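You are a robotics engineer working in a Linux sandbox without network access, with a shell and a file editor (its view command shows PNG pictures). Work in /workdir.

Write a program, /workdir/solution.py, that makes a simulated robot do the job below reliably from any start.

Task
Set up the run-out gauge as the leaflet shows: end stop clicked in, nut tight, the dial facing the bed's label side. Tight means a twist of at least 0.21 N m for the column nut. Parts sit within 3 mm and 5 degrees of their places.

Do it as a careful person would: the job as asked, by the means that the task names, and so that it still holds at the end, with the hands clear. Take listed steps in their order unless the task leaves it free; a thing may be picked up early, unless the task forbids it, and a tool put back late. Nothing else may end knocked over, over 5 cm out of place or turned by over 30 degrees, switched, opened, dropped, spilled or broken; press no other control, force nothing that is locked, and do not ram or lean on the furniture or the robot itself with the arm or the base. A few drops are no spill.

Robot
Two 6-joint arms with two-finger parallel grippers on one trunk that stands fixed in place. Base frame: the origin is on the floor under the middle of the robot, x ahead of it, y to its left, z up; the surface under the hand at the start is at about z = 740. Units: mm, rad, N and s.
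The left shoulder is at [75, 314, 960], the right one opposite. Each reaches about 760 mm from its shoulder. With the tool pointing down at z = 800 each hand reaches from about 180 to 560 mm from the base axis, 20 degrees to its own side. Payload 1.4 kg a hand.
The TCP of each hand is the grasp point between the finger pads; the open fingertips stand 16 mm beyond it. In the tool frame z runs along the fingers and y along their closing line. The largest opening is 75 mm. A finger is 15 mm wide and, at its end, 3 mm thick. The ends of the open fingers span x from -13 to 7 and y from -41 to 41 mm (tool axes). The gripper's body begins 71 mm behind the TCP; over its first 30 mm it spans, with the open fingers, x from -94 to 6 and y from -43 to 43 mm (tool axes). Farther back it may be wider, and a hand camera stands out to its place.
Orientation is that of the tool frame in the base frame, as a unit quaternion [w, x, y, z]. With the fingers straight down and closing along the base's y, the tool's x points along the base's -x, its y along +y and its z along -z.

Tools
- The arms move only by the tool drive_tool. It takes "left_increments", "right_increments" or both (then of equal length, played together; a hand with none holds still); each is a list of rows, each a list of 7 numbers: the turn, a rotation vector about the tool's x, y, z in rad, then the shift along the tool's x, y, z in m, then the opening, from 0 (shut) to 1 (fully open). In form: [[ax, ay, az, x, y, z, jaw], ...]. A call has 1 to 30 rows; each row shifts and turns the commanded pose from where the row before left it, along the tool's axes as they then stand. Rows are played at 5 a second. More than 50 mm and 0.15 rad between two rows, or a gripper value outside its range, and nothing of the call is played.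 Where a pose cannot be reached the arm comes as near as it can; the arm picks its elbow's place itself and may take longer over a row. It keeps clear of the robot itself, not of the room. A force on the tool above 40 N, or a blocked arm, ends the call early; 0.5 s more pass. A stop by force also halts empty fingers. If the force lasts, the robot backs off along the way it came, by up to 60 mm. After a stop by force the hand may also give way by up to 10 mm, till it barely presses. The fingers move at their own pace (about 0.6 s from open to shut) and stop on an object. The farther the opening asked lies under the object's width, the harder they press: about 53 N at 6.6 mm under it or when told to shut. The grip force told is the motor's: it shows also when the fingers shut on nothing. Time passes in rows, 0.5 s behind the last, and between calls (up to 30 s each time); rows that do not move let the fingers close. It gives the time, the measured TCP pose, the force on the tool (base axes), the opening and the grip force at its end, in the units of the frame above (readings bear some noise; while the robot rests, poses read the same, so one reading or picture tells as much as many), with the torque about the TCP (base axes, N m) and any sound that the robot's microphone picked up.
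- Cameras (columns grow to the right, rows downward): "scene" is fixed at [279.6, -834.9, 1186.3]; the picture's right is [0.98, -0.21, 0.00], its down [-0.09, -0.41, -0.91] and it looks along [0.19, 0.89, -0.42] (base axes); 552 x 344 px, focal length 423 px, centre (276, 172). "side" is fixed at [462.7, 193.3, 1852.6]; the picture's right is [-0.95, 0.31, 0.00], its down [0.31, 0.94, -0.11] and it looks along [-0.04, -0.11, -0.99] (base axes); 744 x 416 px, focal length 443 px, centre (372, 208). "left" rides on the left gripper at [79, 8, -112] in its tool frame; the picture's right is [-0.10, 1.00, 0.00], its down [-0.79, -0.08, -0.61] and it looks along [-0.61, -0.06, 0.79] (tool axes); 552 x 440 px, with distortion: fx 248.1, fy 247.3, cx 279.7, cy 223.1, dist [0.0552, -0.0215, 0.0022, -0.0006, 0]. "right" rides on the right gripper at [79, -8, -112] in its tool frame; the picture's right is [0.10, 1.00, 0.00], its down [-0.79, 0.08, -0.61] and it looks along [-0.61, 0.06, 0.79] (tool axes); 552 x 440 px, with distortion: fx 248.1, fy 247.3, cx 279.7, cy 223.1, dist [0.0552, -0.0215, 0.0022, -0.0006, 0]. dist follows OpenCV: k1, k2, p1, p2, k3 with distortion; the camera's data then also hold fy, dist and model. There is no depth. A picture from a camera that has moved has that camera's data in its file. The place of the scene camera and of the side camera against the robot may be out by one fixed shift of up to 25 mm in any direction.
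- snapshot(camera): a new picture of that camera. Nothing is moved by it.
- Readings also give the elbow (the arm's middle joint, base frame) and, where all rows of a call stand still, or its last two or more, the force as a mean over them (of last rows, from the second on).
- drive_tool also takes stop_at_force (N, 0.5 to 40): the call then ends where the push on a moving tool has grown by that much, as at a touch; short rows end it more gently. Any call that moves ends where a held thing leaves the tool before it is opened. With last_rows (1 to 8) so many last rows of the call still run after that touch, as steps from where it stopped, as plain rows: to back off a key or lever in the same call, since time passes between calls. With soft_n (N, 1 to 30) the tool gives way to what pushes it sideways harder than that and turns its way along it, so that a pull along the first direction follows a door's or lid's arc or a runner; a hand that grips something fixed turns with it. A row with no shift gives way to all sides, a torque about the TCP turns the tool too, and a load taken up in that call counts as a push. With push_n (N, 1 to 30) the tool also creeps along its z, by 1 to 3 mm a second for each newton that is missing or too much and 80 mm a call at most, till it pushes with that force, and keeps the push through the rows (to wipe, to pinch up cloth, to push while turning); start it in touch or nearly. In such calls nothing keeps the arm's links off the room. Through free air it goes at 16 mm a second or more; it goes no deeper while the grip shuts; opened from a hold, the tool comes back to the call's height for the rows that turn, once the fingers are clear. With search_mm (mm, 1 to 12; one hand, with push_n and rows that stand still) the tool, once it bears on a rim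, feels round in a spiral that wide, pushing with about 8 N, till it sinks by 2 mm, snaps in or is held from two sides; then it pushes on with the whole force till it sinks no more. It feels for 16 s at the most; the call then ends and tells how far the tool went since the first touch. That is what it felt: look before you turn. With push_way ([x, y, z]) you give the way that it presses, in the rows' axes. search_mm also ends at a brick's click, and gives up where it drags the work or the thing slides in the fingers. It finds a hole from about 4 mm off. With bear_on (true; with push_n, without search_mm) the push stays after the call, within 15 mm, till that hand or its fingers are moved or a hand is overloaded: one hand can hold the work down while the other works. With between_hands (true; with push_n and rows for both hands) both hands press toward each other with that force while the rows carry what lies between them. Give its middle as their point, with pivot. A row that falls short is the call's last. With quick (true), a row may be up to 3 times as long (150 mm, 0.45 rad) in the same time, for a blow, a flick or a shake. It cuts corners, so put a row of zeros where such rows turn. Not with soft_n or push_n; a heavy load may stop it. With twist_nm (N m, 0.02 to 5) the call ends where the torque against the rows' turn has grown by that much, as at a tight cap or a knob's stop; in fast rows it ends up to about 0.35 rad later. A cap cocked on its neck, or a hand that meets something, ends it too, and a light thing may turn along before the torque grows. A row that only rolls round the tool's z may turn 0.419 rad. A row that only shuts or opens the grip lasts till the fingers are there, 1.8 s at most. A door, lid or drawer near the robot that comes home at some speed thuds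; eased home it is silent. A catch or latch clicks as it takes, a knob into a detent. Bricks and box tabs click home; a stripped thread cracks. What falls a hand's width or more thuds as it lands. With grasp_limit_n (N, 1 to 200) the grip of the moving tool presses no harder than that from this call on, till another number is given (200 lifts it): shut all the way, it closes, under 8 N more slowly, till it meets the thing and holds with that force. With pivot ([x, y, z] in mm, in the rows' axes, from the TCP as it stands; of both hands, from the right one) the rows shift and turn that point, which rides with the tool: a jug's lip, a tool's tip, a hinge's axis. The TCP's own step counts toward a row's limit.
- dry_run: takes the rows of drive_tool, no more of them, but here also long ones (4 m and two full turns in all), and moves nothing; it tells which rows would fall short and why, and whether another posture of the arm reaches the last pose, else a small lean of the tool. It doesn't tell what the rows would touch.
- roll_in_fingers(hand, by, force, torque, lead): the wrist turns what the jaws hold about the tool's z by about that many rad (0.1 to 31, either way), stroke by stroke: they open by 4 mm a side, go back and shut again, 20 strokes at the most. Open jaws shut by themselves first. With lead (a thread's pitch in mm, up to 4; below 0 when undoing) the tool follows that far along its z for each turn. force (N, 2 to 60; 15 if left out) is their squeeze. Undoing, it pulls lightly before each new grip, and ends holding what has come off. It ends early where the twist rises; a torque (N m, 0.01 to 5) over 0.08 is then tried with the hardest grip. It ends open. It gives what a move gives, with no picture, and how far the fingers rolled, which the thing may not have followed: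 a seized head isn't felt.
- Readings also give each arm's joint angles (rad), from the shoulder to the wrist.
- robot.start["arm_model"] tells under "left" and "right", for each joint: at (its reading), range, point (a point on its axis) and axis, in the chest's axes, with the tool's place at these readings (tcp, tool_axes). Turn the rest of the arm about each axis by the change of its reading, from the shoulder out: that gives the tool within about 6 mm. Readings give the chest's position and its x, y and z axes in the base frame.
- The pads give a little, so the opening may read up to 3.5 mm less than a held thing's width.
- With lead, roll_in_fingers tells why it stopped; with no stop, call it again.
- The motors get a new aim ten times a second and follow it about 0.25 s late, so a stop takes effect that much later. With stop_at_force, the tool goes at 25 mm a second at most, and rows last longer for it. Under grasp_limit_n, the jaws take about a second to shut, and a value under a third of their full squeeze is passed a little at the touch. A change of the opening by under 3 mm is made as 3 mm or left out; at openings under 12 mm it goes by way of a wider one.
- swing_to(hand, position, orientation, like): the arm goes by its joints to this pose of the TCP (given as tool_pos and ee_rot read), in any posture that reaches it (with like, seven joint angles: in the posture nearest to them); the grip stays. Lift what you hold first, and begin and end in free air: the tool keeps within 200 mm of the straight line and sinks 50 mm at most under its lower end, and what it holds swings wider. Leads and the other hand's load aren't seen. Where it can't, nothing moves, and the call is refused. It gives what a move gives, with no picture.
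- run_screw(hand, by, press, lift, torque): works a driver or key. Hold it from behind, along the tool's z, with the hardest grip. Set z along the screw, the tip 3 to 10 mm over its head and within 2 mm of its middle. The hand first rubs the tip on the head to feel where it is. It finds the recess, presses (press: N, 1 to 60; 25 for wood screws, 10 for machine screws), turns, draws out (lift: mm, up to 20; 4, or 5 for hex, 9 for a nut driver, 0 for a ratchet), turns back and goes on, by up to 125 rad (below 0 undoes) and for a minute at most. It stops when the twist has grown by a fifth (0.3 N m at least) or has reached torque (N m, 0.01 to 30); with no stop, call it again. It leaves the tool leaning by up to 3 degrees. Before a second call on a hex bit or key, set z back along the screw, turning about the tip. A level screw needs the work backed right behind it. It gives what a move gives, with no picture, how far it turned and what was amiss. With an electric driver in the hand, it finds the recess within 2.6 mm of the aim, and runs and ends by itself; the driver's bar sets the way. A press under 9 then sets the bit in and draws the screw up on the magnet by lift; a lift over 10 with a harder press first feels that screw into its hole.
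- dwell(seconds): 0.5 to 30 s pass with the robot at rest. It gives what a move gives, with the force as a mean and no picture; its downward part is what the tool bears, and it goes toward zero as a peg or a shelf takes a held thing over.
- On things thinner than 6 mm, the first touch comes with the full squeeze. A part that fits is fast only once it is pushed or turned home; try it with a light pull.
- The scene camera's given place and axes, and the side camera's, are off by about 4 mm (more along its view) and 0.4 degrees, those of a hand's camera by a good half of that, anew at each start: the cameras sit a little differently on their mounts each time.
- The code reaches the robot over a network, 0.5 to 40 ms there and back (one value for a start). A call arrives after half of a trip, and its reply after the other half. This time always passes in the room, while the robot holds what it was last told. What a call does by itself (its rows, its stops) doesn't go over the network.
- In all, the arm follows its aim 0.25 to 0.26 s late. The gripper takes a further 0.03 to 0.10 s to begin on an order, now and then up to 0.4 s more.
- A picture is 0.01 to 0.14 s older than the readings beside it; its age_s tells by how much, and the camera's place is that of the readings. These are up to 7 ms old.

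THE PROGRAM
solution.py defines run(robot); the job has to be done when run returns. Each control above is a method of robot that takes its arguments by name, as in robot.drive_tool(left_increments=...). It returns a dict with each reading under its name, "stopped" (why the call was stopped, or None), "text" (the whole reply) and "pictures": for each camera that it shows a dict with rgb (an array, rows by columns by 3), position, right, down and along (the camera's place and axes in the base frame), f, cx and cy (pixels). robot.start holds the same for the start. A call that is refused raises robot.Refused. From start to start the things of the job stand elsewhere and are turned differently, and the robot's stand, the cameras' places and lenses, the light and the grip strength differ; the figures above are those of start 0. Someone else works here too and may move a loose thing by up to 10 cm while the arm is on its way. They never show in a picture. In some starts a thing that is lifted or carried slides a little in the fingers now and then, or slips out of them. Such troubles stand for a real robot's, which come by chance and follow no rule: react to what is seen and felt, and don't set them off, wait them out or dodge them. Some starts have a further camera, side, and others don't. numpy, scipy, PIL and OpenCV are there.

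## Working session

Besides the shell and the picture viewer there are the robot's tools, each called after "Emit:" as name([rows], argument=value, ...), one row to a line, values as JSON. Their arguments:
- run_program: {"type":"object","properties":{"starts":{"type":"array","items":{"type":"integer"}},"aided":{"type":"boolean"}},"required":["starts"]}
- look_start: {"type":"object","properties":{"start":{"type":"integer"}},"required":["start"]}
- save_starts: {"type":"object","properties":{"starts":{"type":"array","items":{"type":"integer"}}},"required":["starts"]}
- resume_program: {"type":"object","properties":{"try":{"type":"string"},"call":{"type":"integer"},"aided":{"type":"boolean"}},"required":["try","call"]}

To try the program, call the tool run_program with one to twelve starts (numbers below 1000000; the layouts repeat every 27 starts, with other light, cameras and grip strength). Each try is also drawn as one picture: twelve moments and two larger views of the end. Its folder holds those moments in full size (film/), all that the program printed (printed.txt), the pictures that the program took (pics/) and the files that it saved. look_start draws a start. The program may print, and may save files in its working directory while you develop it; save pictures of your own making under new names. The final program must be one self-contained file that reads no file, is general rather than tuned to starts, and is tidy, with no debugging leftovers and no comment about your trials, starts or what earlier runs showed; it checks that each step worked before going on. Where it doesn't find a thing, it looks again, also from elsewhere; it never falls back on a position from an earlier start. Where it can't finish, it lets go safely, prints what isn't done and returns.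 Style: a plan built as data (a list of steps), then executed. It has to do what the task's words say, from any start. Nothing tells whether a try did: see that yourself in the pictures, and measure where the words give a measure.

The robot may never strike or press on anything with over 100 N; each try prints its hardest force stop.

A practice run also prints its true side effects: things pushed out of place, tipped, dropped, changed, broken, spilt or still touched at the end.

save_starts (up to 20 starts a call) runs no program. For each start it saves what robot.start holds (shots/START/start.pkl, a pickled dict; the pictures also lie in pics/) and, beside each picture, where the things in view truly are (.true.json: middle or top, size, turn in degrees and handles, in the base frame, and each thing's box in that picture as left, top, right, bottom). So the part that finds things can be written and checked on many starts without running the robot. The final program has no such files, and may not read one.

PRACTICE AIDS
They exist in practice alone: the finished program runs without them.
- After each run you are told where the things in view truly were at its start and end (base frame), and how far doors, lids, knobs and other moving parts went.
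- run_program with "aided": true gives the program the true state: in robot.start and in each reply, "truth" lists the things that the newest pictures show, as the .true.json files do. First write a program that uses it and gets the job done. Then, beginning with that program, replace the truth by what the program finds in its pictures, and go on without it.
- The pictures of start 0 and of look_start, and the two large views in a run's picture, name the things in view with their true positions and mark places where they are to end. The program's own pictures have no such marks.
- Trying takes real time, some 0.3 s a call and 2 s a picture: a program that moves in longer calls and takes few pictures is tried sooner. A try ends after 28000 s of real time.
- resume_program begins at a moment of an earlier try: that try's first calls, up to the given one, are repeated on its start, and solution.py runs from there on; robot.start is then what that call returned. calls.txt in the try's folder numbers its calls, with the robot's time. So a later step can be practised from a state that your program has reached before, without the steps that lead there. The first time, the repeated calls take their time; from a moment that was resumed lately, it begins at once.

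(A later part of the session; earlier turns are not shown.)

```bash
cd /workdir && cat src/d_cell.py
```

```text
# ------------------------------------------------------------------------------- what is known, and how well

class Filter:
    """A Kalman filter over the errors of its members: arms, cameras and things."""

    def __init__(self):
        self.members, self.cov = [], np.zeros((0, 0))

    def join(self, member, cov):
        size = len(self.cov)
        self.cov = np.pad(self.cov, (0, len(cov)))
        self.cov[size:, size:] = cov
        self.members.append(member)
        return slice(size, len(self.cov))

    def link(self, frame, base):
        """The pose of a frame in a base frame (None for the room), and how it moves with the errors."""
        motion = frame.motion() - (base.motion() if base else 0)
        return (inverse(base.pose) if base else HERE) @ frame.pose, adjoint(inverse(frame.pose)) @ motion

    def doubt(self, frame, base):
        A = self.link(frame, base)[1]
        return A @ self.cov @ A.T

    def learn(self, frame, base, measured, weight, pull=np.zeros(6)):
        """Takes in evidence on the pose of a frame in a base frame."""
        total = np.zeros(len(self.cov))
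        for _ in range(3):
            M, A = self.link(frame, base)
            PA = self.cov @ A.T
            gain = PA @ np.linalg.inv(np.eye(6) + weight @ A @ PA)
            step = gain @ (pull + weight @ (to_vector(inverse(M) @ measured) + A @ total)) - total
            total += step
            for member in self.members:
                member.correct(step[member.slot])
            if np.abs(A @ step * [1, 1, 1, 200, 200, 200]).max() < 1:
                break
        self.cov -= gain @ weight @ PA.T
        self.cov = (self.cov + self.cov.T) / 2


class Frame:
    """Something with an uncertain pose on a parent: a frame, an arm's tool, or None for the room."""

    def __init__(self, belief, parent, local, cov):
        self.belief, self.parent, self.local = belief, parent, local
        self.slot = belief.join(self, cov)

    @property
    def pose(self):
        return self.parent.pose @ self.local if self.parent else self.local

    def motion(self):
        J = self.parent.motion() if self.parent else np.zeros((6, len(self.belief.cov)))
        J[:, self.slot] += adjoint(self.pose)
        return J

    def correct(self, step):
        self.local = self.local @ from_vector(step)

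    def loosen(self, cov):
        self.belief.cov[self.slot, self.slot] += cov

    def attach(self, parent):
        """Changes the parent and keeps the pose."""
        self.local, A = self.belief.link(self, parent)
        self.parent, cov = parent, self.belief.cov
        cov[self.slot] = A @ cov
        cov[:, self.slot] = cov @ A.T

    def move(self, M):
        """Moves the frame by M, given in its own axes."""
        A, cov = adjoint(inverse(M)), self.belief.cov
        self.local = self.local @ M
        cov[self.slot] = A @ cov[self.slot]
        cov[:, self.slot] = cov[:, self.slot] @ A.T

    def put(self, parent, local, cov):
        """Forgets what was known of the pose."""
        self.parent, self.local = parent, local
        self.belief.cov[self.slot] = self.belief.cov[:, self.slot] = 0
        self.loosen(cov)


class Thing(Frame):
    def __init__(self, belief, kind, parent=None, local=HERE, cov=np.zeros((6, 6))):
        super().__init__(belief, parent, local, cov)
        self.kind, self.shape = kind, kind.shape
        self.lost, self.stored = parent is None, parent is not None
        self.fell = self.fitted = self.nudged = False
        self.score, self.hints = 0, []   # its best fit so far, and places where it may have been glimpsed

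    @property
    def known(self):
        return not self.lost and (not isinstance(self.parent, Thing) or self.parent.known)

    @property
    def middle(self):
        return (self.pose @ [*self.shape.centre, 1])[:3]

    @property
    def free(self):
        return not (self.fitted or self.stored)

    @property
    def root(self):
        return self.parent.root if isinstance(self.parent, Thing) else self

    def loosen(self, cov):
        matters = np.r_[np.ones(5), not self.kind.round]   # nothing tells a round thing's spin
        super().loosen(cov * np.outer(matters, matters))

    def lose(self, fell=False):
        self.hints = [(9, np.r_[self.middle[:2], TABLE])]
        self.put(None, self.pose, 0)
        self.lost, self.fell, self.fitted, self.stored, self.score = True, self.fell or fell, False, False, 0

    def lay(self, near, rest):
        """Sets the thing level on the table near a pose, the same way up as rest."""
        lean = near[:3, :3] @ rest[:3, :3].T
        level = pose(p=[*near[:2, 3], rest[2, 3]]) @ turn(Z, np.arctan2(lean[1, 0], lean[0, 0])) @ pose(rest[:3, :3])
        self.put(None, level, self.cov_in_room(0, 0, .15, .1, .1, 0, at=level))

    def slack(self):
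        """The covariance of a small mishap: a slide in the fingers, a nudge, or a part that is not home."""
        if isinstance(self.parent, Arm):
            return self.parent.cov_of_held(4, .1, 4, .5, 10, .5)
        return self.cov_in_room(2, 2, 4, 4, 4, 5) if self.parent else self.cov_in_room(7, 7, 0, 0, 0, 6)

    def cov_in_room(self, *sd, at=None):
        """A covariance given along the room's axes, about the thing's middle, in the thing's frame."""
        A = adjoint(pose((self.pose if at is None else at)[:3, :3].T, self.shape.centre))
        return A @ spread(*sd) @ A.T


class Arm:
    """An arm: its readings, the errors between them and its true pose, and its commands."""
    OFFSET, SAG, LASH, DRIFT, FOOT = (slice(6 * k, 6 * k + 6) for k in range(5))
    ERRORS = np.r_[np.zeros(6), np.array([0, .04, .05, .3, .4, 0, -.1, -.02, 0, 0, -.06, -.06]) * DEG, np.zeros(12)]
    DRIFT_SD = np.array([.08, .06, .06, .14, .14, .16]) * DEG
    ERROR_SD = np.r_[np.array([1, 1, 1, 2.5, 3, 3.5, 0, .05, .05, .3, .4, .4, .08, .04, .04, .08, .08, .08]) * DEG,
                     DRIFT_SD, 8, 8, 6, .7 * DEG, .7 * DEG, 0]
    FRICTION = np.array([.17, .41, .29, .2, .22, .22]) * DEG
    STIFFNESS = np.array([70, 65, 70, 11, 9, 10]) * 1000.   # N mm a rad

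    def __init__(self, cell, name, side):
        self.cell, self.name, self.side = cell, name, side
        self.held, self.width = None, 0   # the thing in the fingers and its width between them
        start = cell.robot.start
        self.foot = shift(*start['arm_model'][name]['point'][0][:2]) @ pose(p=start['chest position'])
        self.errors, self.lash, self.angles, self.jaw = self.ERRORS.copy(), np.zeros(6), None, 1.
        self.slot = cell.belief.join(self, np.diag(self.ERROR_SD ** 2))
        self.read(start)
        self.aim, self.trials = self.angles, 5   # the standing command, and over how many moves it is averaged
        picture = start['pictures'][name]
        U, _, V = np.linalg.svd(np.transpose([picture['right'], picture['down'], picture['along']]))
        mount = inverse(self.foot @ link_frames(side, self.angles)[-1]) @ pose(U @ V, picture['position'])
        self.camera = Frame(cell.belief, self, mount, spread(2, 2.2, 3, .3, .3, .3))
        self.table_colour = None

    def read(self, reply):
        """Takes the readings of a reply; the small errors are drawn anew as the joints move."""
        tool = link_frames(self.side, np.delete(reply[f'{self.name}_joint angles'], 2))[-1]
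        tool[:3, 3] = reply[f'{self.name}_tool_pos'] - self.foot[:3, 3]
        angles = solve_joints(self.side, tool)
        moved = np.zeros(6) if self.angles is None else angles - self.angles
        if np.abs(moved).max() > .003:
            self.lash = np.clip(self.lash + moved / (.12 * DEG), -1, 1)
            kept = .97 * np.exp(-np.abs(moved).sum() / 1.5)
            drift, cov = np.arange(self.slot.start, self.slot.stop)[self.DRIFT], self.cell.belief.cov
            self.errors[self.DRIFT] *= kept
            cov[drift] *= kept
            cov[:, drift] *= kept
            cov[drift, drift] += (1 - kept ** 2) * self.DRIFT_SD ** 2
        self.angles, self.torques = angles, gravity_torques(self.side, angles)
        self.reply, self.opening = reply, reply[f'{self.name}_grip_width']
        self.correct(0)

    def correct(self, step):
        self.errors += step
        self.base = self.foot @ from_vector(self.errors[self.FOOT])
        self.joints = self.angles + self.joint_errors(self.torques)
        self.frames = self.frames_at(self.joints)
        self.pose = self.frames[-1]

    def frames_at(self, joints):
        return [self.base @ F for F in link_frames(self.side, joints)]

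    def joint_errors(self, torques):
        e = self.errors
        return e[self.OFFSET] + e[self.SAG] * torques + e[self.LASH] * self.lash + e[self.DRIFT]

    def motion(self):
        J, axes = np.zeros((6, len(self.cell.belief.cov))), joint_axes(self.side, self.frames)
        J[:, self.slot] = np.hstack([axes, axes * self.torques, axes * self.lash, axes, adjoint(self.base)])
        return J

    def solve(self, tools):
        return solve_joints(self.side, inverse(self.base) @ tools)

    def strain(self, tools, margin=.08):
        """A cost that grows toward the joints' limits; infinite for tool poses out of reach."""
        angles = self.solve(tools) - self.errors[self.OFFSET]
        room = np.minimum(angles - JOINT_LOW, JOINT_HIGH - angles)
        return np.where(room.min(-1) > margin, (.05 / np.maximum(room, .01)).sum(-1), np.inf)

    def solids(self, joints=None):
        """The arm's shapes with their poses, now or at other joint angles."""
        frames = self.frames if joints is None else self.frames_at(joints)
        return hand_solids(frames[-1], self.opening) + [(shape, frames[k]) for k, shape in LINKS.items()]

    def follow(self, path, free=True, **options):
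        """Plays true joint angles, one set a row, with each command led by the joint's friction."""
        lead, last, rows = self.aim - self.angles, self.angles, []
        for joints in path:
            wanted = joints - self.joint_errors(gravity_torques(self.side, joints))
            angles = np.clip(wanted, JOINT_LOW, JOINT_HIGH)
            if apart(*link_frames(self.side, np.array([wanted, angles]))[-1])[0] > 12:
                raise Trouble(f'the {self.name} arm does not reach so far')
            lead, last = np.clip(lead + 8 * (angles - last), -self.FRICTION, self.FRICTION), angles
            rows += self.rows_to(angles + lead)
        reply = self.play(rows, **options)
        if free and not reply['stopped']:
            distance, angle = apart(*link_frames(self.side, np.array([last, self.angles]))[-1])
            miss = max(distance, 130 * angle)
            note('miss', self.name, distance, angle / DEG) if miss > 4 else 0
            if miss > 15:
                self.reset()
                raise Trouble(f'the {self.name} hand has not got to where it was sent')
            self.trials = 2 if miss > 7 else min(self.trials + 1, 12)
            self.aim = self.aim + (self.angles + lead - self.aim) / self.trials
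        return reply

    def reset(self):
        """Commands the very pose that is read, since rows only add to the standing command."""
        readings = (self.reply[f'{self.name}_{key}'] for key in ('tool_pos', 'ee_rot', 'joint angles'))
        position, orientation, like = ([*map(float, values)] for values in readings)
        with suppress(self.cell.robot.Refused):
            self.read(self.cell.robot.swing_to(hand=self.name, position=position, orientation=orientation, like=like))
        self.aim, self.trials = self.angles, 2

    def rows_to(self, aim, step=45):
        """Rows that take the command on to the given joint angles."""
        distance, angle = apart(*link_frames(self.side, np.array([self.aim, aim]))[-1])
        tools = link_frames(self.side, np.linspace(self.aim, aim, int(max(distance / step, angle / .143)) + 2))[-1]
        self.aim = aim
        return [[*x[3:], *x[:3] / 1000] for x in map(to_vector, inverse(tools[:-1]) @ tools[1:])]

    def play(self, rows, **options):
        for first in range(0, len(rows), 30):
            chunk = [[*map(float, row), self.jaw] for row in rows[first:first + 30]]
            try:
                reply = self.cell.robot.drive_tool(**{f'{self.name}_increments': chunk}, **options)
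            except self.cell.robot.Refused as refusal:
                self.aim = self.angles
                raise Trouble(f'a move was refused ({refusal})') from refusal
            self.cell.sounds += str(reply.get('heard') or '')
            for arm in self.cell.arms:
                arm.read(reply)
            if reply['stopped'] or 'out of reach' in reply['text']:
                self.aim, self.trials = self.angles, 3
                break
        for arm in self.cell.arms:
            if arm.held and arm.opening < arm.width - 5:
                thing, arm.held = arm.held, None
                thing.lose(fell=True)
                raise Trouble(f'the {thing.kind.name} has slipped out of the fingers')
        return reply

    def give(self, joints):
        """How far the joints give way to a newton from below on the fingertips."""
        frames = link_frames(self.side, joints)
        return np.r_[Z, np.cross((frames[-1] @ [*TIP, 1])[:3], Z)] @ joint_axes(self.side, frames) / self.STIFFNESS

    def press(self, force=0):
        """Bears down with the fingertips; with no force the arm relaxes where it is."""
        return self.play(self.rows_to(self.angles - force * self.give(self.angles), 9) + [np.zeros(6)])

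    def cov_of_held(self, *sd):
        """A covariance given along the tool's axes, about the pads, in the frame of the held thing."""
        A = adjoint(inverse(self.held.local) @ pose(p=PAD))
        return A @ spread(*sd) @ A.T

    def set_opening(self, opening, **options):
        self.jaw = float(np.clip(opening / FULL_OPENING, 0, 1))
        return self.play([np.zeros(6)] * 2, **options)


def hand_solids(tool, opening):
    fingers = [(finger, tool @ shift(y=side * opening / 2)) for side, finger in FINGERS.items()]
    return fingers + [(PALM, tool), (CAMERA, tool)]


ZONE = np.array([[140, -540], [800, 640]])    # the part of the table that the arms can reach
HIGH = 130                                    # the hands keep this high over the table till all is found
GONE, SEEN, FOUND, SURE = .33, .48, .57, .8   # shares of a thing's edges that a picture bears out


class Cell:
    """The robot, the things, and the pictures that tie them together."""

    def __init__(self, robot):
        self.robot, self.belief, self.rng = robot, Filter(), np.random.default_rng(0)
        self.arms, self.things, self.sounds = [], [], ''
        self.floor = HIGH
        self.occupied = np.zeros((0, 2))
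        self.field = self.fence = ConvexHull(box((-100, 470), (-470, 560))).equations
        for name, side in (('left', -1), ('right', 1)):
            self.arms.append(Arm(self, name, side))

    def add(self, kind, *where):
        self.things.append(Thing(self.belief, kind, *where))
        return self.things[-1]

    def fence_in(self):
        """Notes the patch of table that the things stand on; beyond it stands what is not part of the job."""
        corners = [apply(t.pose, np.vstack(t.shape.corners))[:, :2] for t in self.things if t.known]
        hull = ConvexHull(np.vstack([self.occupied, *corners]))
        self.occupied, self.field = hull.points[hull.vertices], hull.equations
        self.fence = ConvexHull(np.r_[self.occupied, box((-100, 230), (-470, 560))]).equations
        self.floor = 0

    def other(self, arm):
        return self.arms[arm is self.arms[0]]

    def blockers(self, camera, arm, but):
        """What may hide things from an arm's camera at the given pose."""
        solids = [(t.shape, t.pose, -.3) for t in self.things if t.known and t is not but]
        solids += [(shape, M, .8) for shape, M in hand_solids(camera @ inverse(arm.camera.local), arm.opening)[:3]]
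        solids += [(shape, M, 1.5) for shape, M in self.other(arm).solids()]
        back = inverse(camera)
        return [(shape, back @ M, grow) for shape, M, grow in solids]

    def snapshot(self, arm):
        return View(self.robot.snapshot(camera=arm.name)['pictures'][arm.name])

    def take_in(self, arm, frame, shape, result, offset=HERE):
        """Gives a fit to the filter, less the certainty that blur and shading do not allow."""
        eye = inverse(result.pose)[:3, 3]
        far = np.linalg.norm(eye - shape.centre)
        sight = (eye - shape.centre) / far
        blur = .05 + far / 1800
        floor = np.diag([blur ** 2] * 3 + [(.001 + blur / shape.radius) ** 2] * 3)
        floor[:3, :3] += np.outer(sight, sight) * (far * blur / shape.radius) ** 2
        if shape is BAR.shape:   # the width of a thin, shiny rod says little about how far its ends are
            dip = np.r_[0, 0, 0, np.cross(sight, Z) / 4]
            floor += np.outer(dip, dip) + np.pad(np.outer(sight, sight), (0, 3)) * (far / 8) ** 2
        A = adjoint(pose(p=shape.centre))
        soften = adjoint(inverse(offset)).T @ np.linalg.inv(np.eye(6) + result.weight @ A @ floor @ A.T)
        self.belief.learn(frame, arm.camera, result.pose @ inverse(offset),
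                          soften @ result.weight @ adjoint(inverse(offset)), soften @ result.pull)

    def check_mount(self, arm, view):
        """Fits the fingers' outlines, which tells how the camera sits on the hand."""
        for finger, offset in 2 * hand_solids(HERE, arm.opening)[:2] if arm.opening > 20 and not arm.held else ():
            A = adjoint(inverse(offset))
            result = fit(view, finger, inverse(arm.camera.local) @ offset,
                         A @ self.belief.doubt(arm, arm.camera) @ A.T, [], self.rng)
            if result and result.found > .6:
                self.take_in(arm, arm, finger, result, offset)

    def match(self, arm, view, thing, extra=0):
        """Fits a thing near its believed pose, or as much further off as extra allows."""
        M, A = self.belief.link(thing, arm.camera)
        cov = A @ self.belief.cov @ A.T + spread(.15, .15, .15, .15, .15, .15) + extra
        return fit(view, thing.shape, M, cov, self.blockers(arm.camera.pose, arm, thing), self.rng)

    def observe(self, arm, view=None, last=(), within=380):
        """Updates all things that an arm's camera shows well; returns the fits by thing."""
        view, fits, eye = view or self.snapshot(arm), {}, arm.camera.pose[:3, 3]
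        far = {t: np.linalg.norm(t.middle - eye) for t in self.things if t.known}
        for thing in sorted(far, key=lambda t: (t in last, far[t] / t.shape.radius)):
            if thing in last or far[thing] < min(within, 14 * thing.shape.radius) + thing.shape.radius:
                result = self.match(arm, view, thing)
                if result and thing in last and thing.free and result.found < SURE:
                    wider = self.match(arm, view, thing, thing.slack())
                    if (wider and wider.found > max(result.found + .1, FOUND) and wider.shown > .7 * result.shown
                            and wider.surprise < 2.5 + 5 * (wider.found - result.found)):
                        note('wider', thing.kind.name, result.found, wider.found, wider.surprise)
                        thing.loosen(thing.slack())
                        result = wider
                fits[thing] = result
                if result and result.found > SEEN and (result.shown > .3 or thing in last):
                    self.take_in(arm, thing, thing.shape, result)
                    thing.score = max(thing.score, result.found * (result.shown > .7))
        return fits

    def table_grid(self, arm, view, step, height=0):
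        """Points over the table that the view shows, and their pixels."""
        x, y = np.meshgrid(*(np.arange(low, high, step) for low, high in ZONE.T))
        points = np.c_[x.ravel(), y.ravel(), np.full(x.size, TABLE + height)]
        Q = apply(inverse(arm.camera.pose), points)
        shown = view.shows(Q) & (np.linalg.norm(Q, axis=1) < 620)
        return points[shown], Q[shown]

    def learn_table_colour(self, arm, view):
        """Takes the commonest colour where the table should be, if it is a grey."""
        points, Q = self.table_grid(arm, view, 14)
        Q = Q[(points[:, 0] > 280) & unhidden(Q, self.blockers(arm.camera.pose, arm, None))]
        if len(Q) > 100:
            colours = view.read(cv2.blur(view.image, (3, 3)), view.project(Q)[None])[0]
            tones = np.log(colours + 4) @ np.array([[0, 1, 0], [4, -4, 0], [0, -4, 4]]).T
            alike = np.abs(tones[:, None] - tones[::4]).max(-1) < .15
            arm.table_colour = np.median(colours[alike[:, alike.sum(0).argmax()]], 0)

    def guesses(self, arm, view, thing, mask):
        """Poses of a thing on the table whose outline best covers the mask, best first."""
        shape, back, found = thing.shape, inverse(arm.camera.pose), []
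        inside = shape.skin(shape.radius / 3)
        inside = shape.centre + .9 * (inside[self.rng.permutation(len(inside))[:40]] - shape.centre)
        step = np.clip(shape.radius / 6, 3.5, 9)
        for rest in thing.kind.stands + (thing.kind.falls if thing.fell else []):
            body = apply(rest, np.vstack(shape.corners))
            middle = (body.min(0) + body.max(0)) / 2
            spots, Q = self.table_grid(arm, view, step, middle[2] - TABLE)
            if not len(Q):
                continue
            near = cv2.blur(mask, (9, 9))[tuple(view.project(Q).astype(int).T[::-1])] > .15
            spots = self.rng.permutation(spots[near])[:1500]
            if not len(spots):
                continue
            ring = outline(*np.ptp(body, axis=0)[:2] + 14, 7, shape.radius / 5)[0] + [0, 0, TABLE - middle[2]]
            yaws = spins(Z, 36 if shape.radius > 40 else 24) @ pose(p=-middle) @ rest
            for yaw in yaws:
                marks = np.r_[apply(yaw, inside), apply(yaw @ inverse(rest) @ pose(p=middle), ring)]
                values = view.read(mask, view.project(apply(back, spots)[:, None] + marks @ back[:3, :3].T))
                scores = values[:, :len(inside)].mean(1) - .7 * values[:, len(inside):].mean(1)
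                found += [(scores[k], pose(p=spots[k]) @ yaw) for k in np.argsort(-scores)[:12]]
        chosen = []
        for score, M in sorted(found, key=lambda entry: -entry[0]):
            if score < .3 or len(chosen) == 10:
                break
            if all(thing.kind.distance(M, N) > .35 * shape.radius for _, N in chosen):
                chosen.append((score, M))
        return chosen, step

    def find(self, arm, view, thing):
        """Looks for a thing all over the table in one view; where it is known, only a better match counts."""
        kind, back, best = thing.kind, inverse(arm.camera.pose), (0, None, None)
        mask, others = view.coloured(kind.colours, arm.table_colour), self.blockers(arm.camera.pose, arm, None)
        for shape, M, _ in others:
            view.erase(mask, shape, M)
        guesses, step = self.guesses(arm, view, thing, mask)
        for score, M in guesses:
            if thing.known and np.linalg.norm(apply(M, kind.shape.centre[None]) - thing.middle) < kind.shape.radius:
                continue
            blockers = others + [(t.shape, back @ M @ t.local, -.3) for t in self.things if t.parent is thing]
            A = adjoint(inverse(M)) @ arm.camera.motion()
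            cov = A @ self.belief.cov @ A.T + thing.cov_in_room(100, 100, .1, .1, .1, 6, at=M)
            J = view.motion(back @ M, kind.shape.centre[None])[0]
            cov -= cov @ J.T @ np.linalg.solve(J @ cov @ J.T + np.eye(2) * (.7 * step) ** 2, J @ cov)
            result = fit(view, kind.shape, back @ M, cov, blockers, self.rng)
            if result:
                thing.hints.append((score + result.found, apply(M, kind.shape.centre[None])[0]))
                if result.shown > .55 and self.colours_agree(arm, view, kind, result.pose, blockers):
                    best = max(best, (result.found + .3 * score, M, result), key=lambda entry: entry[0])
        _, M, result = best
        if result and result.found > max(FOUND, (thing.score + .05) * thing.known):
            thing.lay(arm.camera.pose @ result.pose, M)
            thing.loosen(thing.cov_in_room(100, 100, 0, 0, 0, 30))
            thing.lost, thing.score, thing.hints = False, result.found, []
            self.take_in(arm, thing, thing.shape, result)
            self.tell_from_twins(arm, view, thing)

    def tell_from_twins(self, arm, view, thing):
        """Turns a thing on the table to whichever of its look-alike poses fits the view best."""
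        if not thing.kind.telltale:
            return
        M, blockers = inverse(arm.camera.pose) @ thing.pose, self.blockers(arm.camera.pose, arm, thing)
        cov = thing.cov_in_room(1, 1, .3, .3, .3, 5)
        fits = [fit(view, thing.shape, M @ twin, cov, blockers, self.rng) for twin in thing.kind.twins]
        scores = [result.evidence(*thing.kind.telltale) if result else 0 for result in fits]
        if max(scores) > 1.3 * max(scores[0], 0) + 1:
            thing.move(thing.kind.twins[np.argmax(scores)])
            thing.loosen(thing.cov_in_room(3, 3, 0, 0, 0, 10))
            self.take_in(arm, thing, thing.shape, fits[np.argmax(scores)])

    def scan(self, arm):
        """Takes a picture, updates what is known, and looks in it for what is lost."""
        view = self.snapshot(arm)
        self.check_mount(arm, view)
        self.observe(arm, view, within=520)
        self.learn_table_colour(arm, view)
        for thing in sorted(self.things, key=lambda t: not t.lost) if arm.table_colour is not None else ():
            if thing.lost or (thing.parent is None and thing.score < SURE):
                self.find(arm, view, thing)

    @staticmethod
    def colours_agree(arm, view, kind, M, blockers):
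        """Whether the marks that tell a thing's ends or faces apart have their colours, and some are in sight."""
        votes, eye = [], inverse(M)[:3, 3]
        for colour, points in kind.marks:
            points = np.array(points, float)
            Q = apply(M, points)
            Q = Q[view.shows(Q) & unhidden(Q, blockers) & ~kind.shape.hides(eye, points, 0)]
            if len(Q):
                votes.append(view.read(view.coloured([colour], arm.table_colour), view.project(Q)[None]).mean() > .3)
        return not kind.marks or (bool(votes) and all(votes))
```

```bash
cd /workdir && cat src/e_plan.py src/f_move.py
```

```text
# ------------------------------------------------------------------------------------------- planning

ROOM = 25.   # a clearance beyond this is as good as any
POST = Shape(9).rod(110, 0, 150).done()


def placed(balls, poses):
    return np.concatenate([apply(poses, balls[:, :3]), np.broadcast_to(balls[:, 3:], (len(poses), len(balls), 1))], -1)


def skin_balls(shape, step, radius):
    return np.pad(shape.skin(step), ((0, 0), (0, 1)), constant_values=radius)


def gaps(balls, solids):
    """The least gap between each set of balls and the solids."""
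    least = np.full(len(balls), ROOM)
    low, high = balls[..., :3].min(1), balls[..., :3].max(1)
    for shape, M in solids:
        corners = apply(M, np.array(box(*zip(shape.low, shape.high))))
        sets = np.flatnonzero(((low < corners.max(0) + ROOM) & (high > corners.min(0) - ROOM)).all(1))
        points = apply(inverse(M), balls[sets, :, :3])
        k, i = np.nonzero(((points > shape.low - ROOM) & (points < shape.high + ROOM)).all(-1))
        for part in np.array_split(np.arange(len(k)), len(k) // 20000 + 1) if len(k) else ():
            np.minimum.at(least, sets[k[part]], shape.gap(points[k[part], i[part]]) - balls[sets[k[part]], i[part], 3])
    return least


def clearance(cell, arm, balls, ignore=(), other=False):
    """The least gap from each set of balls to the table, the things, the unseen surroundings and the robot."""
    if not len(balls):
        return np.zeros(0)
    solids = [(t.shape, t.pose) for t in cell.things if t.known and t not in ignore and t is not arm.held]
    solids += [(TRUNK, HERE), (POST, cell.other(arm).foot)] + (cell.other(arm).solids() if other else [])
    height = balls[..., 2] - TABLE
    outside = (balls[..., :2] @ cell.fence[:, :2].T + cell.fence[:, 2]).max(-1, initial=-1e3)
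    free = np.minimum(height - cell.floor, np.maximum(75 + height / 4 - outside, height - 310)) - balls[..., 3]
    return np.minimum(free.min(1), gaps(balls, solids))


def hand_clearance(cell, arm, tools, opening, ignore=()):
    return np.concatenate([clearance(cell, arm, placed(hand_balls(opening), some), ignore)
                           for some in np.array_split(tools, len(tools) // 600 + 1)])


def link_balls(frames):
    return np.concatenate([placed(skin_balls(LINKS[k], 40, 8), frames[k]) for k in (2, 3)], 1)


def way_clearance(cell, arm, joints, ignore=()):
    """The clearance of the whole arm, with what it holds, at each set of joint angles."""
    frames = arm.frames_at(joints)
    balls = [placed(hand_balls(round(arm.opening)), frames[-1]), link_balls(frames)]
    if arm.held:
        balls.append(placed(skin_balls(arm.held.shape, 8, 0), frames[-1] @ arm.held.local))
    return clearance(cell, arm, np.concatenate(balls, 1), ignore, True)


def joint_line(arm, a, b, step):
    """Joint angles from a (left out) to b, so many that the hand moves by step at most from one to the next."""
    tools = link_frames(arm.side, np.linspace(a, b, 9))[-1]
    length = 8 * max(max(distance, 260 * angle) for distance, angle in map(apart, tools, tools[1:]))
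    return np.linspace(a, b, int(max(length, 220 * np.abs(b - a).max()) / step) + 2)[1:]


def find_way(cell, arm, tool, room=18):
    """Corners of a way through joint space to a tool pose, with so much room except near its ends; or None."""
    ends = np.array([arm.joints, arm.solve(tool)])
    tools = arm.frames_at(ends)[-1]
    end_room = way_clearance(cell, arm, ends)
    if end_room[1] < 2 or np.isinf(arm.strain(tool, .02)):
        return None

    @lru_cache(None)
    def is_free(a, b):
        joints = joint_line(arm, np.array(a), np.array(b), 16)
        points = arm.frames_at(joints)[-1][:, :3, 3]
        need = end_room - 2 + .15 * np.maximum(np.linalg.norm(points[:, None] - tools[:, :3, 3], axis=-1) - 35, 0)
        return (way_clearance(cell, arm, joints) > np.minimum(need.min(1), room)).all()

    def exits(M):
        inward = unit((arm.foot[:3, 3] - M[:3, 3]) * [1, 1, 0])
        poses = np.array([pose(p=up * Z + near * inward) @ M @ shift(z=-back) for up, near, back in (
            (50, 0, 0), (0, 0, 70), (60, 20, 50), (130, 30, 0), (110, 110, 0), (180, 90, 0), (20, 90, 40))])
        return [()] + [(tuple(q),) for q in arm.solve(poses[np.isfinite(arm.strain(poses))])]

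    rest = arm.solve(shift(45, arm.side * 90) @ rest_pose(arm))
    middles = [(), (tuple(rest),)] + [(tuple(np.clip(q, JOINT_LOW + .2, JOINT_HIGH - .2)),) for q in
                                      (ends.mean(0) + rest) / 2 + cell.rng.normal(0, .3, (6, 6))]
    first, last = [(tuple(q),) for q in ends]
    leave = [a for a in exits(tools[0]) if not a or is_free(*first, *a)]
    arrive = [b for b in exits(tools[1]) if not b or is_free(*b, *last)]
    ways = [first + a + middle + b + last for a, middle, b in product(leave, middles, arrive)]
    for way in sorted(ways, key=lambda way: np.linalg.norm(np.diff(way, axis=0), axis=1).sum() + .15 * len(way)):
        if all(is_free(a, b) for a, b in zip(way, way[1:])):
            return np.array(way)
    return None


def rest_pose(arm):
    return shift(230, -arm.side * 400, 990) @ turn(Y, -15 * DEG) @ DOWN


SIGHT = np.array([-np.sin(18 * DEG), 0, np.cos(18 * DEG)])   # where the camera's view is free, tool axes
ATTITUDES = combine(spins(Z, 18), turn(Y, np.arange(0, -80, -12) * DEG), DOWN, turn(Z, np.arange(-75, 76, 25) * DEG))


def viewpoints(cell, arm, target, distance, liking, keep_off):
    """Free tool poses whose camera looks at a point, best first; liking gives a cost by line of sight."""
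    sights, tools, costs = ATTITUDES[:, :3, :3] @ SIGHT, [], []
    for scale, cost in ((1, 0), (1.25, .5), (1.6, 1.2)):
        tools.append(pose(p=target - sights * distance * scale) @ ATTITUDES @ pose(p=-arm.camera.local[:3, 3]))
        moved = np.linalg.norm(arm.solve(tools[-1]) - arm.joints, axis=1)
        costs.append(cost + liking(sights) + .5 * arm.strain(tools[-1]) + .15 * moved)
    tools, costs = np.concatenate(tools), np.concatenate(costs)
    order = np.argsort(costs)[:min(400, np.isfinite(costs).sum())]
    for batch in np.array_split(order, len(order) // 25 + 1) if len(order) else ():
        room = gaps(placed(hand_balls(round(arm.opening)), tools[batch]), keep_off)
        yield from tools[batch[np.minimum(room, way_clearance(cell, arm, arm.solve(tools[batch]))) > 18]]


def pressing_pose(cell, thing):
    """The arm, and the pose of its shut fingers on a thing's top, that press down with the least give."""
    attitudes = combine(spins(Z, 18), turn(Y, np.arange(0, -45, -4) * DEG), DOWN)
    corners = TIP + np.clip(-40 * attitudes[:, 2, :1], -4, 4) * X
    tools = pose(p=(thing.pose @ shift(z=thing.shape.high[2]))[:3, 3]) @ attitudes @ pose(p=-corners)
    choices = []
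    for arm in cell.arms:
        near = tools[np.isfinite(arm.strain(tools) + arm.strain(shift(z=40) @ tools))]
        for tool in near[hand_clearance(cell, arm, near, 0, [thing]) > 8]:
            choices.append((100 * np.linalg.norm(arm.give(arm.solve(tool))) + .3 * arm.strain(tool), arm, tool))
    if not choices:
        raise Trouble(f'no hand can press on the {thing.kind.name}')
    _, arm, tool = min(choices, key=lambda choice: choice[0])
    return arm, inverse(thing.pose) @ tool


@dataclass
class Move:
    """What to do next with a part: a grip on it (in its frame), and where it is to be first."""
    what: str   # 'pick', 'nudge', 'fit', 'set down', 'hand over' or 'turn'
    cost: float
    arm: Arm = None
    tool: np.ndarray = None
    width: float = 0
    place: np.ndarray = None   # in the room, or for a fit in the frame of the goal
    thing: Thing = None        # what a nudge moves


class Route:
    """The cheapest way to get a part to its goal: in one grip, or with set-downs or a hand-over."""
    SET_DOWN, HAND_OVER = 2.5, 4.
    IN_THE_AIR = combine(shift((340, 410, 410), (0, -70, 70), (940, 970, 970)),
                         pose(Rotation.random(700, random_state=1).as_matrix()))

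    def __init__(self, cell, thing, goal, depth):
        self.cell, self.thing, self.kind, self.depth = cell, thing, thing.kind, depth
        self.goals = goal @ self.kind.symmetry
        self.to_go = {arm: self.stance(arm, self.goals, self.kind.tools, self.kind.widths, depth).min(1)
                      + self.kind.costs for arm in cell.arms}
        self.stations = None

    def stance(self, arm, places, tools, widths, depth):
        """Costs of gripping or letting go, by grip and by the part's place."""
        tools = (places[None] @ tools[:, None]).reshape(-1, 4, 4)
        widths, cost = np.repeat(widths, len(places)), arm.strain(tools)
        low = apply(tools, np.array([[7, 0, 16], [-94, 0, -38], [89, 0, -104]]))[..., 2].min(1) < TABLE
        cost[low | (tools[:, 2, 2] > .2)] = np.inf
        k = np.flatnonzero(np.isfinite(cost))
        cost[k] += .3 * (arm.strain(shift(z=depth + 15) @ tools[k]) + arm.strain(tools[k] @ shift(z=-50)))
        cost[k] += (np.arccos(np.clip(-tools[k, 2, 2], -1, 1)) / (45 * DEG)) ** 2
        for width in np.unique(widths):
            k, room = np.flatnonzero(np.isfinite(cost) & (widths == width)), ROOM
            for opening, back in ((opening_for(width), 0), (width, 0), (opening_for(width), 30)):
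                room = np.minimum(room, hand_clearance(self.cell, arm, tools[k] @ shift(z=-back), opening, [self.thing]))
                cost[k[room < 1.2]] = np.inf
                k, room = k[room >= 1.2], room[room >= 1.2]
            cost[k] += 2 / room
        return cost.reshape(-1, len(places))

    def free_spots(self):
        """A few places on the table, among the things, with the most room round them."""
        x, y = np.meshgrid(np.arange(220, 620, 12), np.arange(-420, 520, 12))
        spots = np.c_[x.ravel(), y.ravel(), np.full(x.size, TABLE + 6)]
        room = np.minimum(85, 45 + self.kind.shape.radius - (spots[:, :2] @ self.cell.field[:, :2].T
                                                             + self.cell.field[:, 2]).max(1) * 2)
        for other in self.cell.things:
            if other.known and other is not self.thing:
                room = np.minimum(room, other.shape.gap(apply(inverse(other.pose), spots)))
        chosen = []
        for arm, reach in product(self.cell.arms, (290, 420)):
            worth = room - .12 * np.abs(np.linalg.norm(spots[:, :2] - arm.foot[:2, 3], axis=1) - reach)
            best = np.argmax(np.where(room > self.kind.shape.radius + 8, worth, -1e3))
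            if room[best] > self.kind.shape.radius + 8:
                chosen.append(spots[best] * [1, 1, 0])
        return np.unique(chosen, axis=0).reshape(-1, 3)

    def on_the_table(self, rests):
        """The part at the free spots, turned every way."""
        rests = [pose(p=-apply(M, self.kind.shape.centre[None])[0] * [1, 1, 0]) @ M for M in rests]
        return combine(pose(p=self.free_spots()), spins(Z, 18), rests)

    def add_stations(self):
        """Lets the cost to go of every grip profit from setting the part down and taking it anew."""
        kind, self.stations = self.kind, self.on_the_table(self.kind.stands)
        if len(self.stations):
            at = {arm: self.stance(arm, self.stations, kind.tools, kind.widths, 5) + .3 * kind.costs[:, None]
                  for arm in self.cell.arms}
            for _ in range(2):
                self.from_station = np.min([(at[arm] + self.to_go[arm][:, None]).min(0) for arm in at], 0)
                for arm in at:
                    self.to_go[arm] = np.minimum(self.to_go[arm], self.SET_DOWN + (at[arm] + self.from_station).min(1))

    def hand_overs(self, giver, tools, widths):
        """For each of the giver's grips, the best hand-over."""
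        taker, kind = self.cell.other(giver), self.kind
        best = np.argsort(self.to_go[taker])[:max(12, 160 // len(kind.symmetry))]
        best = best[np.isfinite(self.to_go[taker][best])]
        if not len(best):
            return [Move('hand over', np.inf)] * len(tools)
        takes, grips = combine(kind.symmetry, kind.tools[best]), np.tile(best, len(kind.symmetry))
        places = self.IN_THE_AIR @ pose(p=-kind.shape.centre)
        take_cost = np.array([taker.strain(places @ take) for take in takes]) + self.to_go[taker][grips, None]
        moves = []
        for tool, width in zip(tools, widths):
            cost = take_cost + giver.strain(places @ tool)
            room = np.zeros(len(takes))
            for wide in np.unique(kind.widths[grips]):
                k = np.flatnonzero((kind.widths[grips] == wide) & np.isfinite(cost.min(1)))
                if len(k):
                    room[k] = np.min([gaps(placed(hand_balls(a), takes[k]), hand_solids(tool, b)) for a, b in (
                        (opening_for(wide), width), (wide, opening_for(width)), (wide, width))], 0)
            cost += np.where(room > 4, 10 / np.maximum(room, 4), np.inf)[:, None] + self.HAND_OVER
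            moves.append(Move('hand over', np.inf))
            for k, s in zip(*np.unravel_index(np.argsort(cost, None)[:15], cost.shape)):
                if np.isfinite(cost[k, s]) and self.can_meet(giver, places[s] @ tool, places[s] @ takes[k]):
                    moves[-1] = Move('hand over', cost[k, s], taker, takes[k], kind.widths[grips[k]], places[s])
                    break
        return moves

    def can_meet(self, giver, give, take):
        """Whether both arms have room at these poses and can back off from them."""
        for arm, tool, facing in ((giver, give, take), (self.cell.other(giver), take, give)):
            tools, other = tool @ shift(z=(0, -70)), self.cell.other(arm)
            if not np.isfinite(arm.strain(tools)).all():
                return False
            links, hand = link_balls(arm.frames_at(arm.solve(tools))), placed(hand_balls(FULL_OPENING), tools)
            if min(gaps(links, other.solids(other.solve(facing))).min(),
                   clearance(self.cell, arm, np.concatenate([links, hand], 1), [self.thing]).min()) < 20:
                return False
        return True

    def pick(self):
        """The grip to begin with."""
        kind, places, moves = self.kind, self.thing.pose @ self.kind.symmetry, []
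        lift = self.depth if self.thing.parent else 5
        cost = {arm: self.stance(arm, places, kind.tools, kind.widths, lift) + .5 * kind.costs[:, None]
                for arm in self.cell.arms}

        def move(arm, grip, to_go):
            return Move('pick', cost[arm][grip].min() + to_go, arm,
                        kind.symmetry[cost[arm][grip].argmin()] @ kind.tools[grip], kind.widths[grip])

        def best():
            for arm in cost:
                grip = np.argmin(cost[arm].min(1) + self.to_go[arm])
                moves.append(move(arm, grip, self.to_go[arm][grip]))
            return min(moves, key=lambda m: m.cost)

        if best().cost > self.SET_DOWN + 3.5:
            self.add_stations()
        if best().cost > self.HAND_OVER + 5:
            for arm in cost:
                grips = np.argsort(cost[arm].min(1))[:24]
                grips = grips[np.isfinite(cost[arm].min(1)[grips])]
                for grip, over in zip(grips, self.hand_overs(arm, kind.tools[grips], kind.widths[grips])):
                    moves.append(move(arm, grip, over.cost))
        if np.isinf(best().cost):
            moves.append(self.odd_grip(self.thing.pose, lift))
        for nudges in (self.swings, self.clearings):
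            if np.isinf(best().cost):
                moves += nudges()
        return best()

    def odd_grip(self, place, lift):
        """The best of many finer and shallower grips, for a part that lies where no usual grip can be had."""
        kind, moves = self.kind, [Move('pick', np.inf)]
        tools = combine(kind.twins[:2], kind.tools, pose(p=PAD), turn(Y, np.arange(3) * 2.5 * DEG), pose(p=-PAD))
        widths = np.resize(np.repeat(kind.widths, 3), len(tools))
        places = combine(shift(z=(2.5, 5)), place, kind.symmetry)
        for arm in self.cell.arms:
            cost = self.stance(arm, places, tools, widths, lift) + .1 * (places[:, 2, 3] - place[2, 3])
            for k, s in zip(*np.unravel_index(np.argsort(cost, None)[:np.isfinite(cost).sum()], cost.shape)):
                if kind.admits(tool := inverse(place) @ places[s] @ tools[k], widths[k]):
                    moves.append(Move('pick', cost[k, s], arm, tool, widths[k]))
                    break
        return min(moves, key=lambda m: m.cost)

    def nudges(self, thing, places, touch):
        """Pushes with the shut fingers that take a thing to each of the places; it stands at the third."""
        cell, tilts, rolls = self.cell, np.arange(0, 58, 3) * DEG, np.arange(-90, 91, 30) * DEG
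        others = [(t.shape, t.pose) for t in cell.things if t.known and t is not thing]
        arm = min(cell.arms, key=lambda arm: apart(arm.foot, thing.pose)[0])
        outward = turn(Z, np.arctan2(*(thing.pose - arm.foot)[1::-1, 3]))
        attitudes = outward @ turn(Y, -tilts) @ DOWN @ turn(Z, rolls)[:, None] @ pose(p=-TIP)
        tools = pose(p=(places @ touch)[:, None, None, :3, 3]) @ attitudes   # by place, roll and tilt
        room = np.reshape([hand_clearance(cell, arm, some.reshape(-1, 4, 4), 0, [thing] if k else [])
                           for k, some in enumerate(tools)], tools.shape[:3])
        room[3:][gaps(placed(skin_balls(thing.shape, 8, 0), places[3:]), others) < 2] = 0
        cost = np.where(room > 2, arm.strain(tools) + 2 * tilts + 4 / np.maximum(room, 2), np.inf)
        for last, worst in enumerate(np.maximum.accumulate(cost.min(2))):
            if last > 3 and np.isfinite(worst.min()):
                path = [tools[k, worst.argmin(), cost[k, worst.argmin()].argmin()] for k in range(last + 1)]
                yield Move('nudge', .3 * worst.min(), arm, inverse(thing.pose) @ path, place=places[last], thing=thing)

    def swings(self):
        """Nudges on one end of the part that swing it round till a hand can grip it."""
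        thing, half = self.thing, self.kind.shape.high
        for side, end in product((1, -1), repeat=2) if not thing.parent and thing.pose[2, 2] > .9 else ():
            touch, pivot = shift(side * (half[0] + 4), end * .78 * half[1], 7.5), shift(y=-end * .37 * half[1])
            places = thing.pose @ pivot @ turn(Z, side * end * np.arange(-16, 97, 8) * DEG) @ inverse(pivot)
            for move in self.nudges(thing, places, touch):
                move.cost += self.odd_grip(move.place, 5).cost
                yield move

    def clearings(self):
        """Nudges that move an emptied store a little out of the way."""
        for store in self.cell.things:
            if store.kind in (RACK, REST, HOLDER) and not store.nudged and apart(store.pose, self.thing.pose)[0] < 200:
                if not any(t.parent is store for t in self.cell.things):
                    for way in (X, -X, Y, -Y):
                        places = store.pose @ pose(p=np.outer(np.arange(-2, 5) * 9.5, way))
                        touch = pose(p=-way * (store.shape.high + 4) + .65 * store.shape.corners[0][:, 2].max() * Z)
                        for move in list(self.nudges(store, places, touch))[-1:]:
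                            home, store.local = store.local, move.place
                            move.cost += min(m.cost for m in (self.odd_grip(self.thing.pose, 5), *self.swings()))
                            store.local = home
                            yield move

    def strokes(self):
        """The grip that can turn the part furthest about its upright axis, and its lowest and highest angle."""
        best, step = (Move('turn', np.inf), 0, 0), 5 * DEG
        for arm in self.cell.arms:
            costs = self.stance(arm, self.goals[0] @ spins(Z, 72), self.kind.tools, self.kind.widths, self.depth)
            for tool, width, cost in zip(self.kind.tools, self.kind.widths, np.tile(costs, 2)):
                for first, count in product(np.flatnonzero(np.isfinite(cost[:72])), range(7, 37, 2)):
                    total = cost[first:first + count + 1].max() + 60 / count
                    if total < best[0].cost:
                        best = Move('turn', total, arm, tool, width), first * step, (first + count) * step
        return best

    def put_aside(self, arm):
        """A place on the table where the arm can leave the part, as it would lie if it can."""
        kind, tool = self.kind, inverse(self.thing.local)[None]
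        for rests in (kind.stands + kind.falls, [kind.resting(pose(self.thing.pose[:3, :3]))]):
            places = combine(self.on_the_table(rests), kind.symmetry[::max(1, len(kind.symmetry) // 12)])
            cost = self.stance(arm, places, tool, np.array([arm.width]), 5)[0] if len(places) else np.inf
            if np.isfinite(cost).any():
                return Move('set down', cost.min(), arm, place=places[cost.argmin()])
        raise Trouble(f'there is no place to leave the {kind.name}')

    def carry(self, arm, width):
        """Where to take the part from the grip that the arm has on it."""
        tool, widths = inverse(self.thing.local)[None], np.array([width])
        cost = self.stance(arm, self.goals, tool, widths, self.depth)[0]
        moves = [Move('fit', cost.min(), arm, place=self.kind.symmetry[cost.argmin()])]
        if moves[0].cost > self.SET_DOWN + 4:
            if self.stations is None:
                self.add_stations()
            if len(self.stations):
                places = combine(self.stations, self.kind.symmetry[:2])
                cost = self.stance(arm, places, tool, widths, 5)[0] + self.SET_DOWN
                cost += np.repeat(self.from_station, len(places) // len(self.stations))
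                moves.append(Move('set down', cost.min(), arm, place=places[cost.argmin()]))
        if min(m.cost for m in moves) > self.HAND_OVER + 4:
            moves += self.hand_overs(arm, tool, widths)
        return min(moves, key=lambda m: m.cost)


# --------------------------------------------------------------------------------------------- motion

def travel(cell, arm, tool):
    """Takes the hand through free air to a pose; the other hand makes room if it has to."""
    way = find_way(cell, arm, tool)
    if way is None and not cell.other(arm).held and park(cell, cell.other(arm)):
        way = find_way(cell, arm, tool)
    if way is None:
        way = find_way(cell, arm, tool, 7)
    if way is None:
        raise Trouble(f'no free way for the {arm.name} hand')
    follow_way(arm, way)


def follow_way(arm, way):
    legs = [np.r_[joint_line(arm, a, b, 30), [b]] for a, b in zip(way, way[1:])]
    stopped = arm.follow(np.vstack(legs))['stopped']
    if stopped:
        raise Trouble(f'the {arm.name} arm was stopped on its way: {stopped}')


def park(cell, arm):
    """Takes a hand to its resting place; True if it has moved."""
    way = find_way(cell, arm, rest_pose(arm)) if apart(arm.pose, rest_pose(arm))[0] > 30 else None
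    if way is not None:
        follow_way(arm, way)
    return way is not None


def line(arm, tool, step=12, **options):
    """Moves the hand straight to a pose, by step mm a row."""
    distance, angle = apart(arm.pose, tool)
    return arm.follow(arm.solve(between(arm.pose, tool, int(max(distance, 260 * angle) / step) + 1)), **options)


def settle(arm, tool, within=1.2):
    """Repeats a move until the readings agree with the pose."""
    for _ in range(3):
        distance, angle = apart(arm.pose, tool)
        if max(distance, 60 * angle) < within:
            break
        line(arm, tool, 6)


def look_at(cell, arm, target, distance, liking, keep_off=()):
    """Points an arm's camera at a target; False if there is no way to."""
    for tool in islice(viewpoints(cell, arm, target, distance, liking, keep_off), 4):
        way = find_way(cell, arm, tool)
        if way is not None:
            follow_way(arm, way)
            return True
    return False


def from_above(sights):
    return 6 * (1 + sights[:, 2])


def approach(cell, arm, grip):
    """Takes the open hand to a place behind a grip, from which its camera sees the thing."""
    tools = np.array([shift(z=up) @ grip @ shift(z=-back) for up, back in ((10, 60), (25, 40), (0, 45), (0, 30))])
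    for tool in tools[np.isfinite(arm.strain(tools))]:
        if way_clearance(cell, arm, arm.solve(tool[None]))[0] > 6:
            return travel(cell, arm, tool)
    travel(cell, arm, tools[-1])
```

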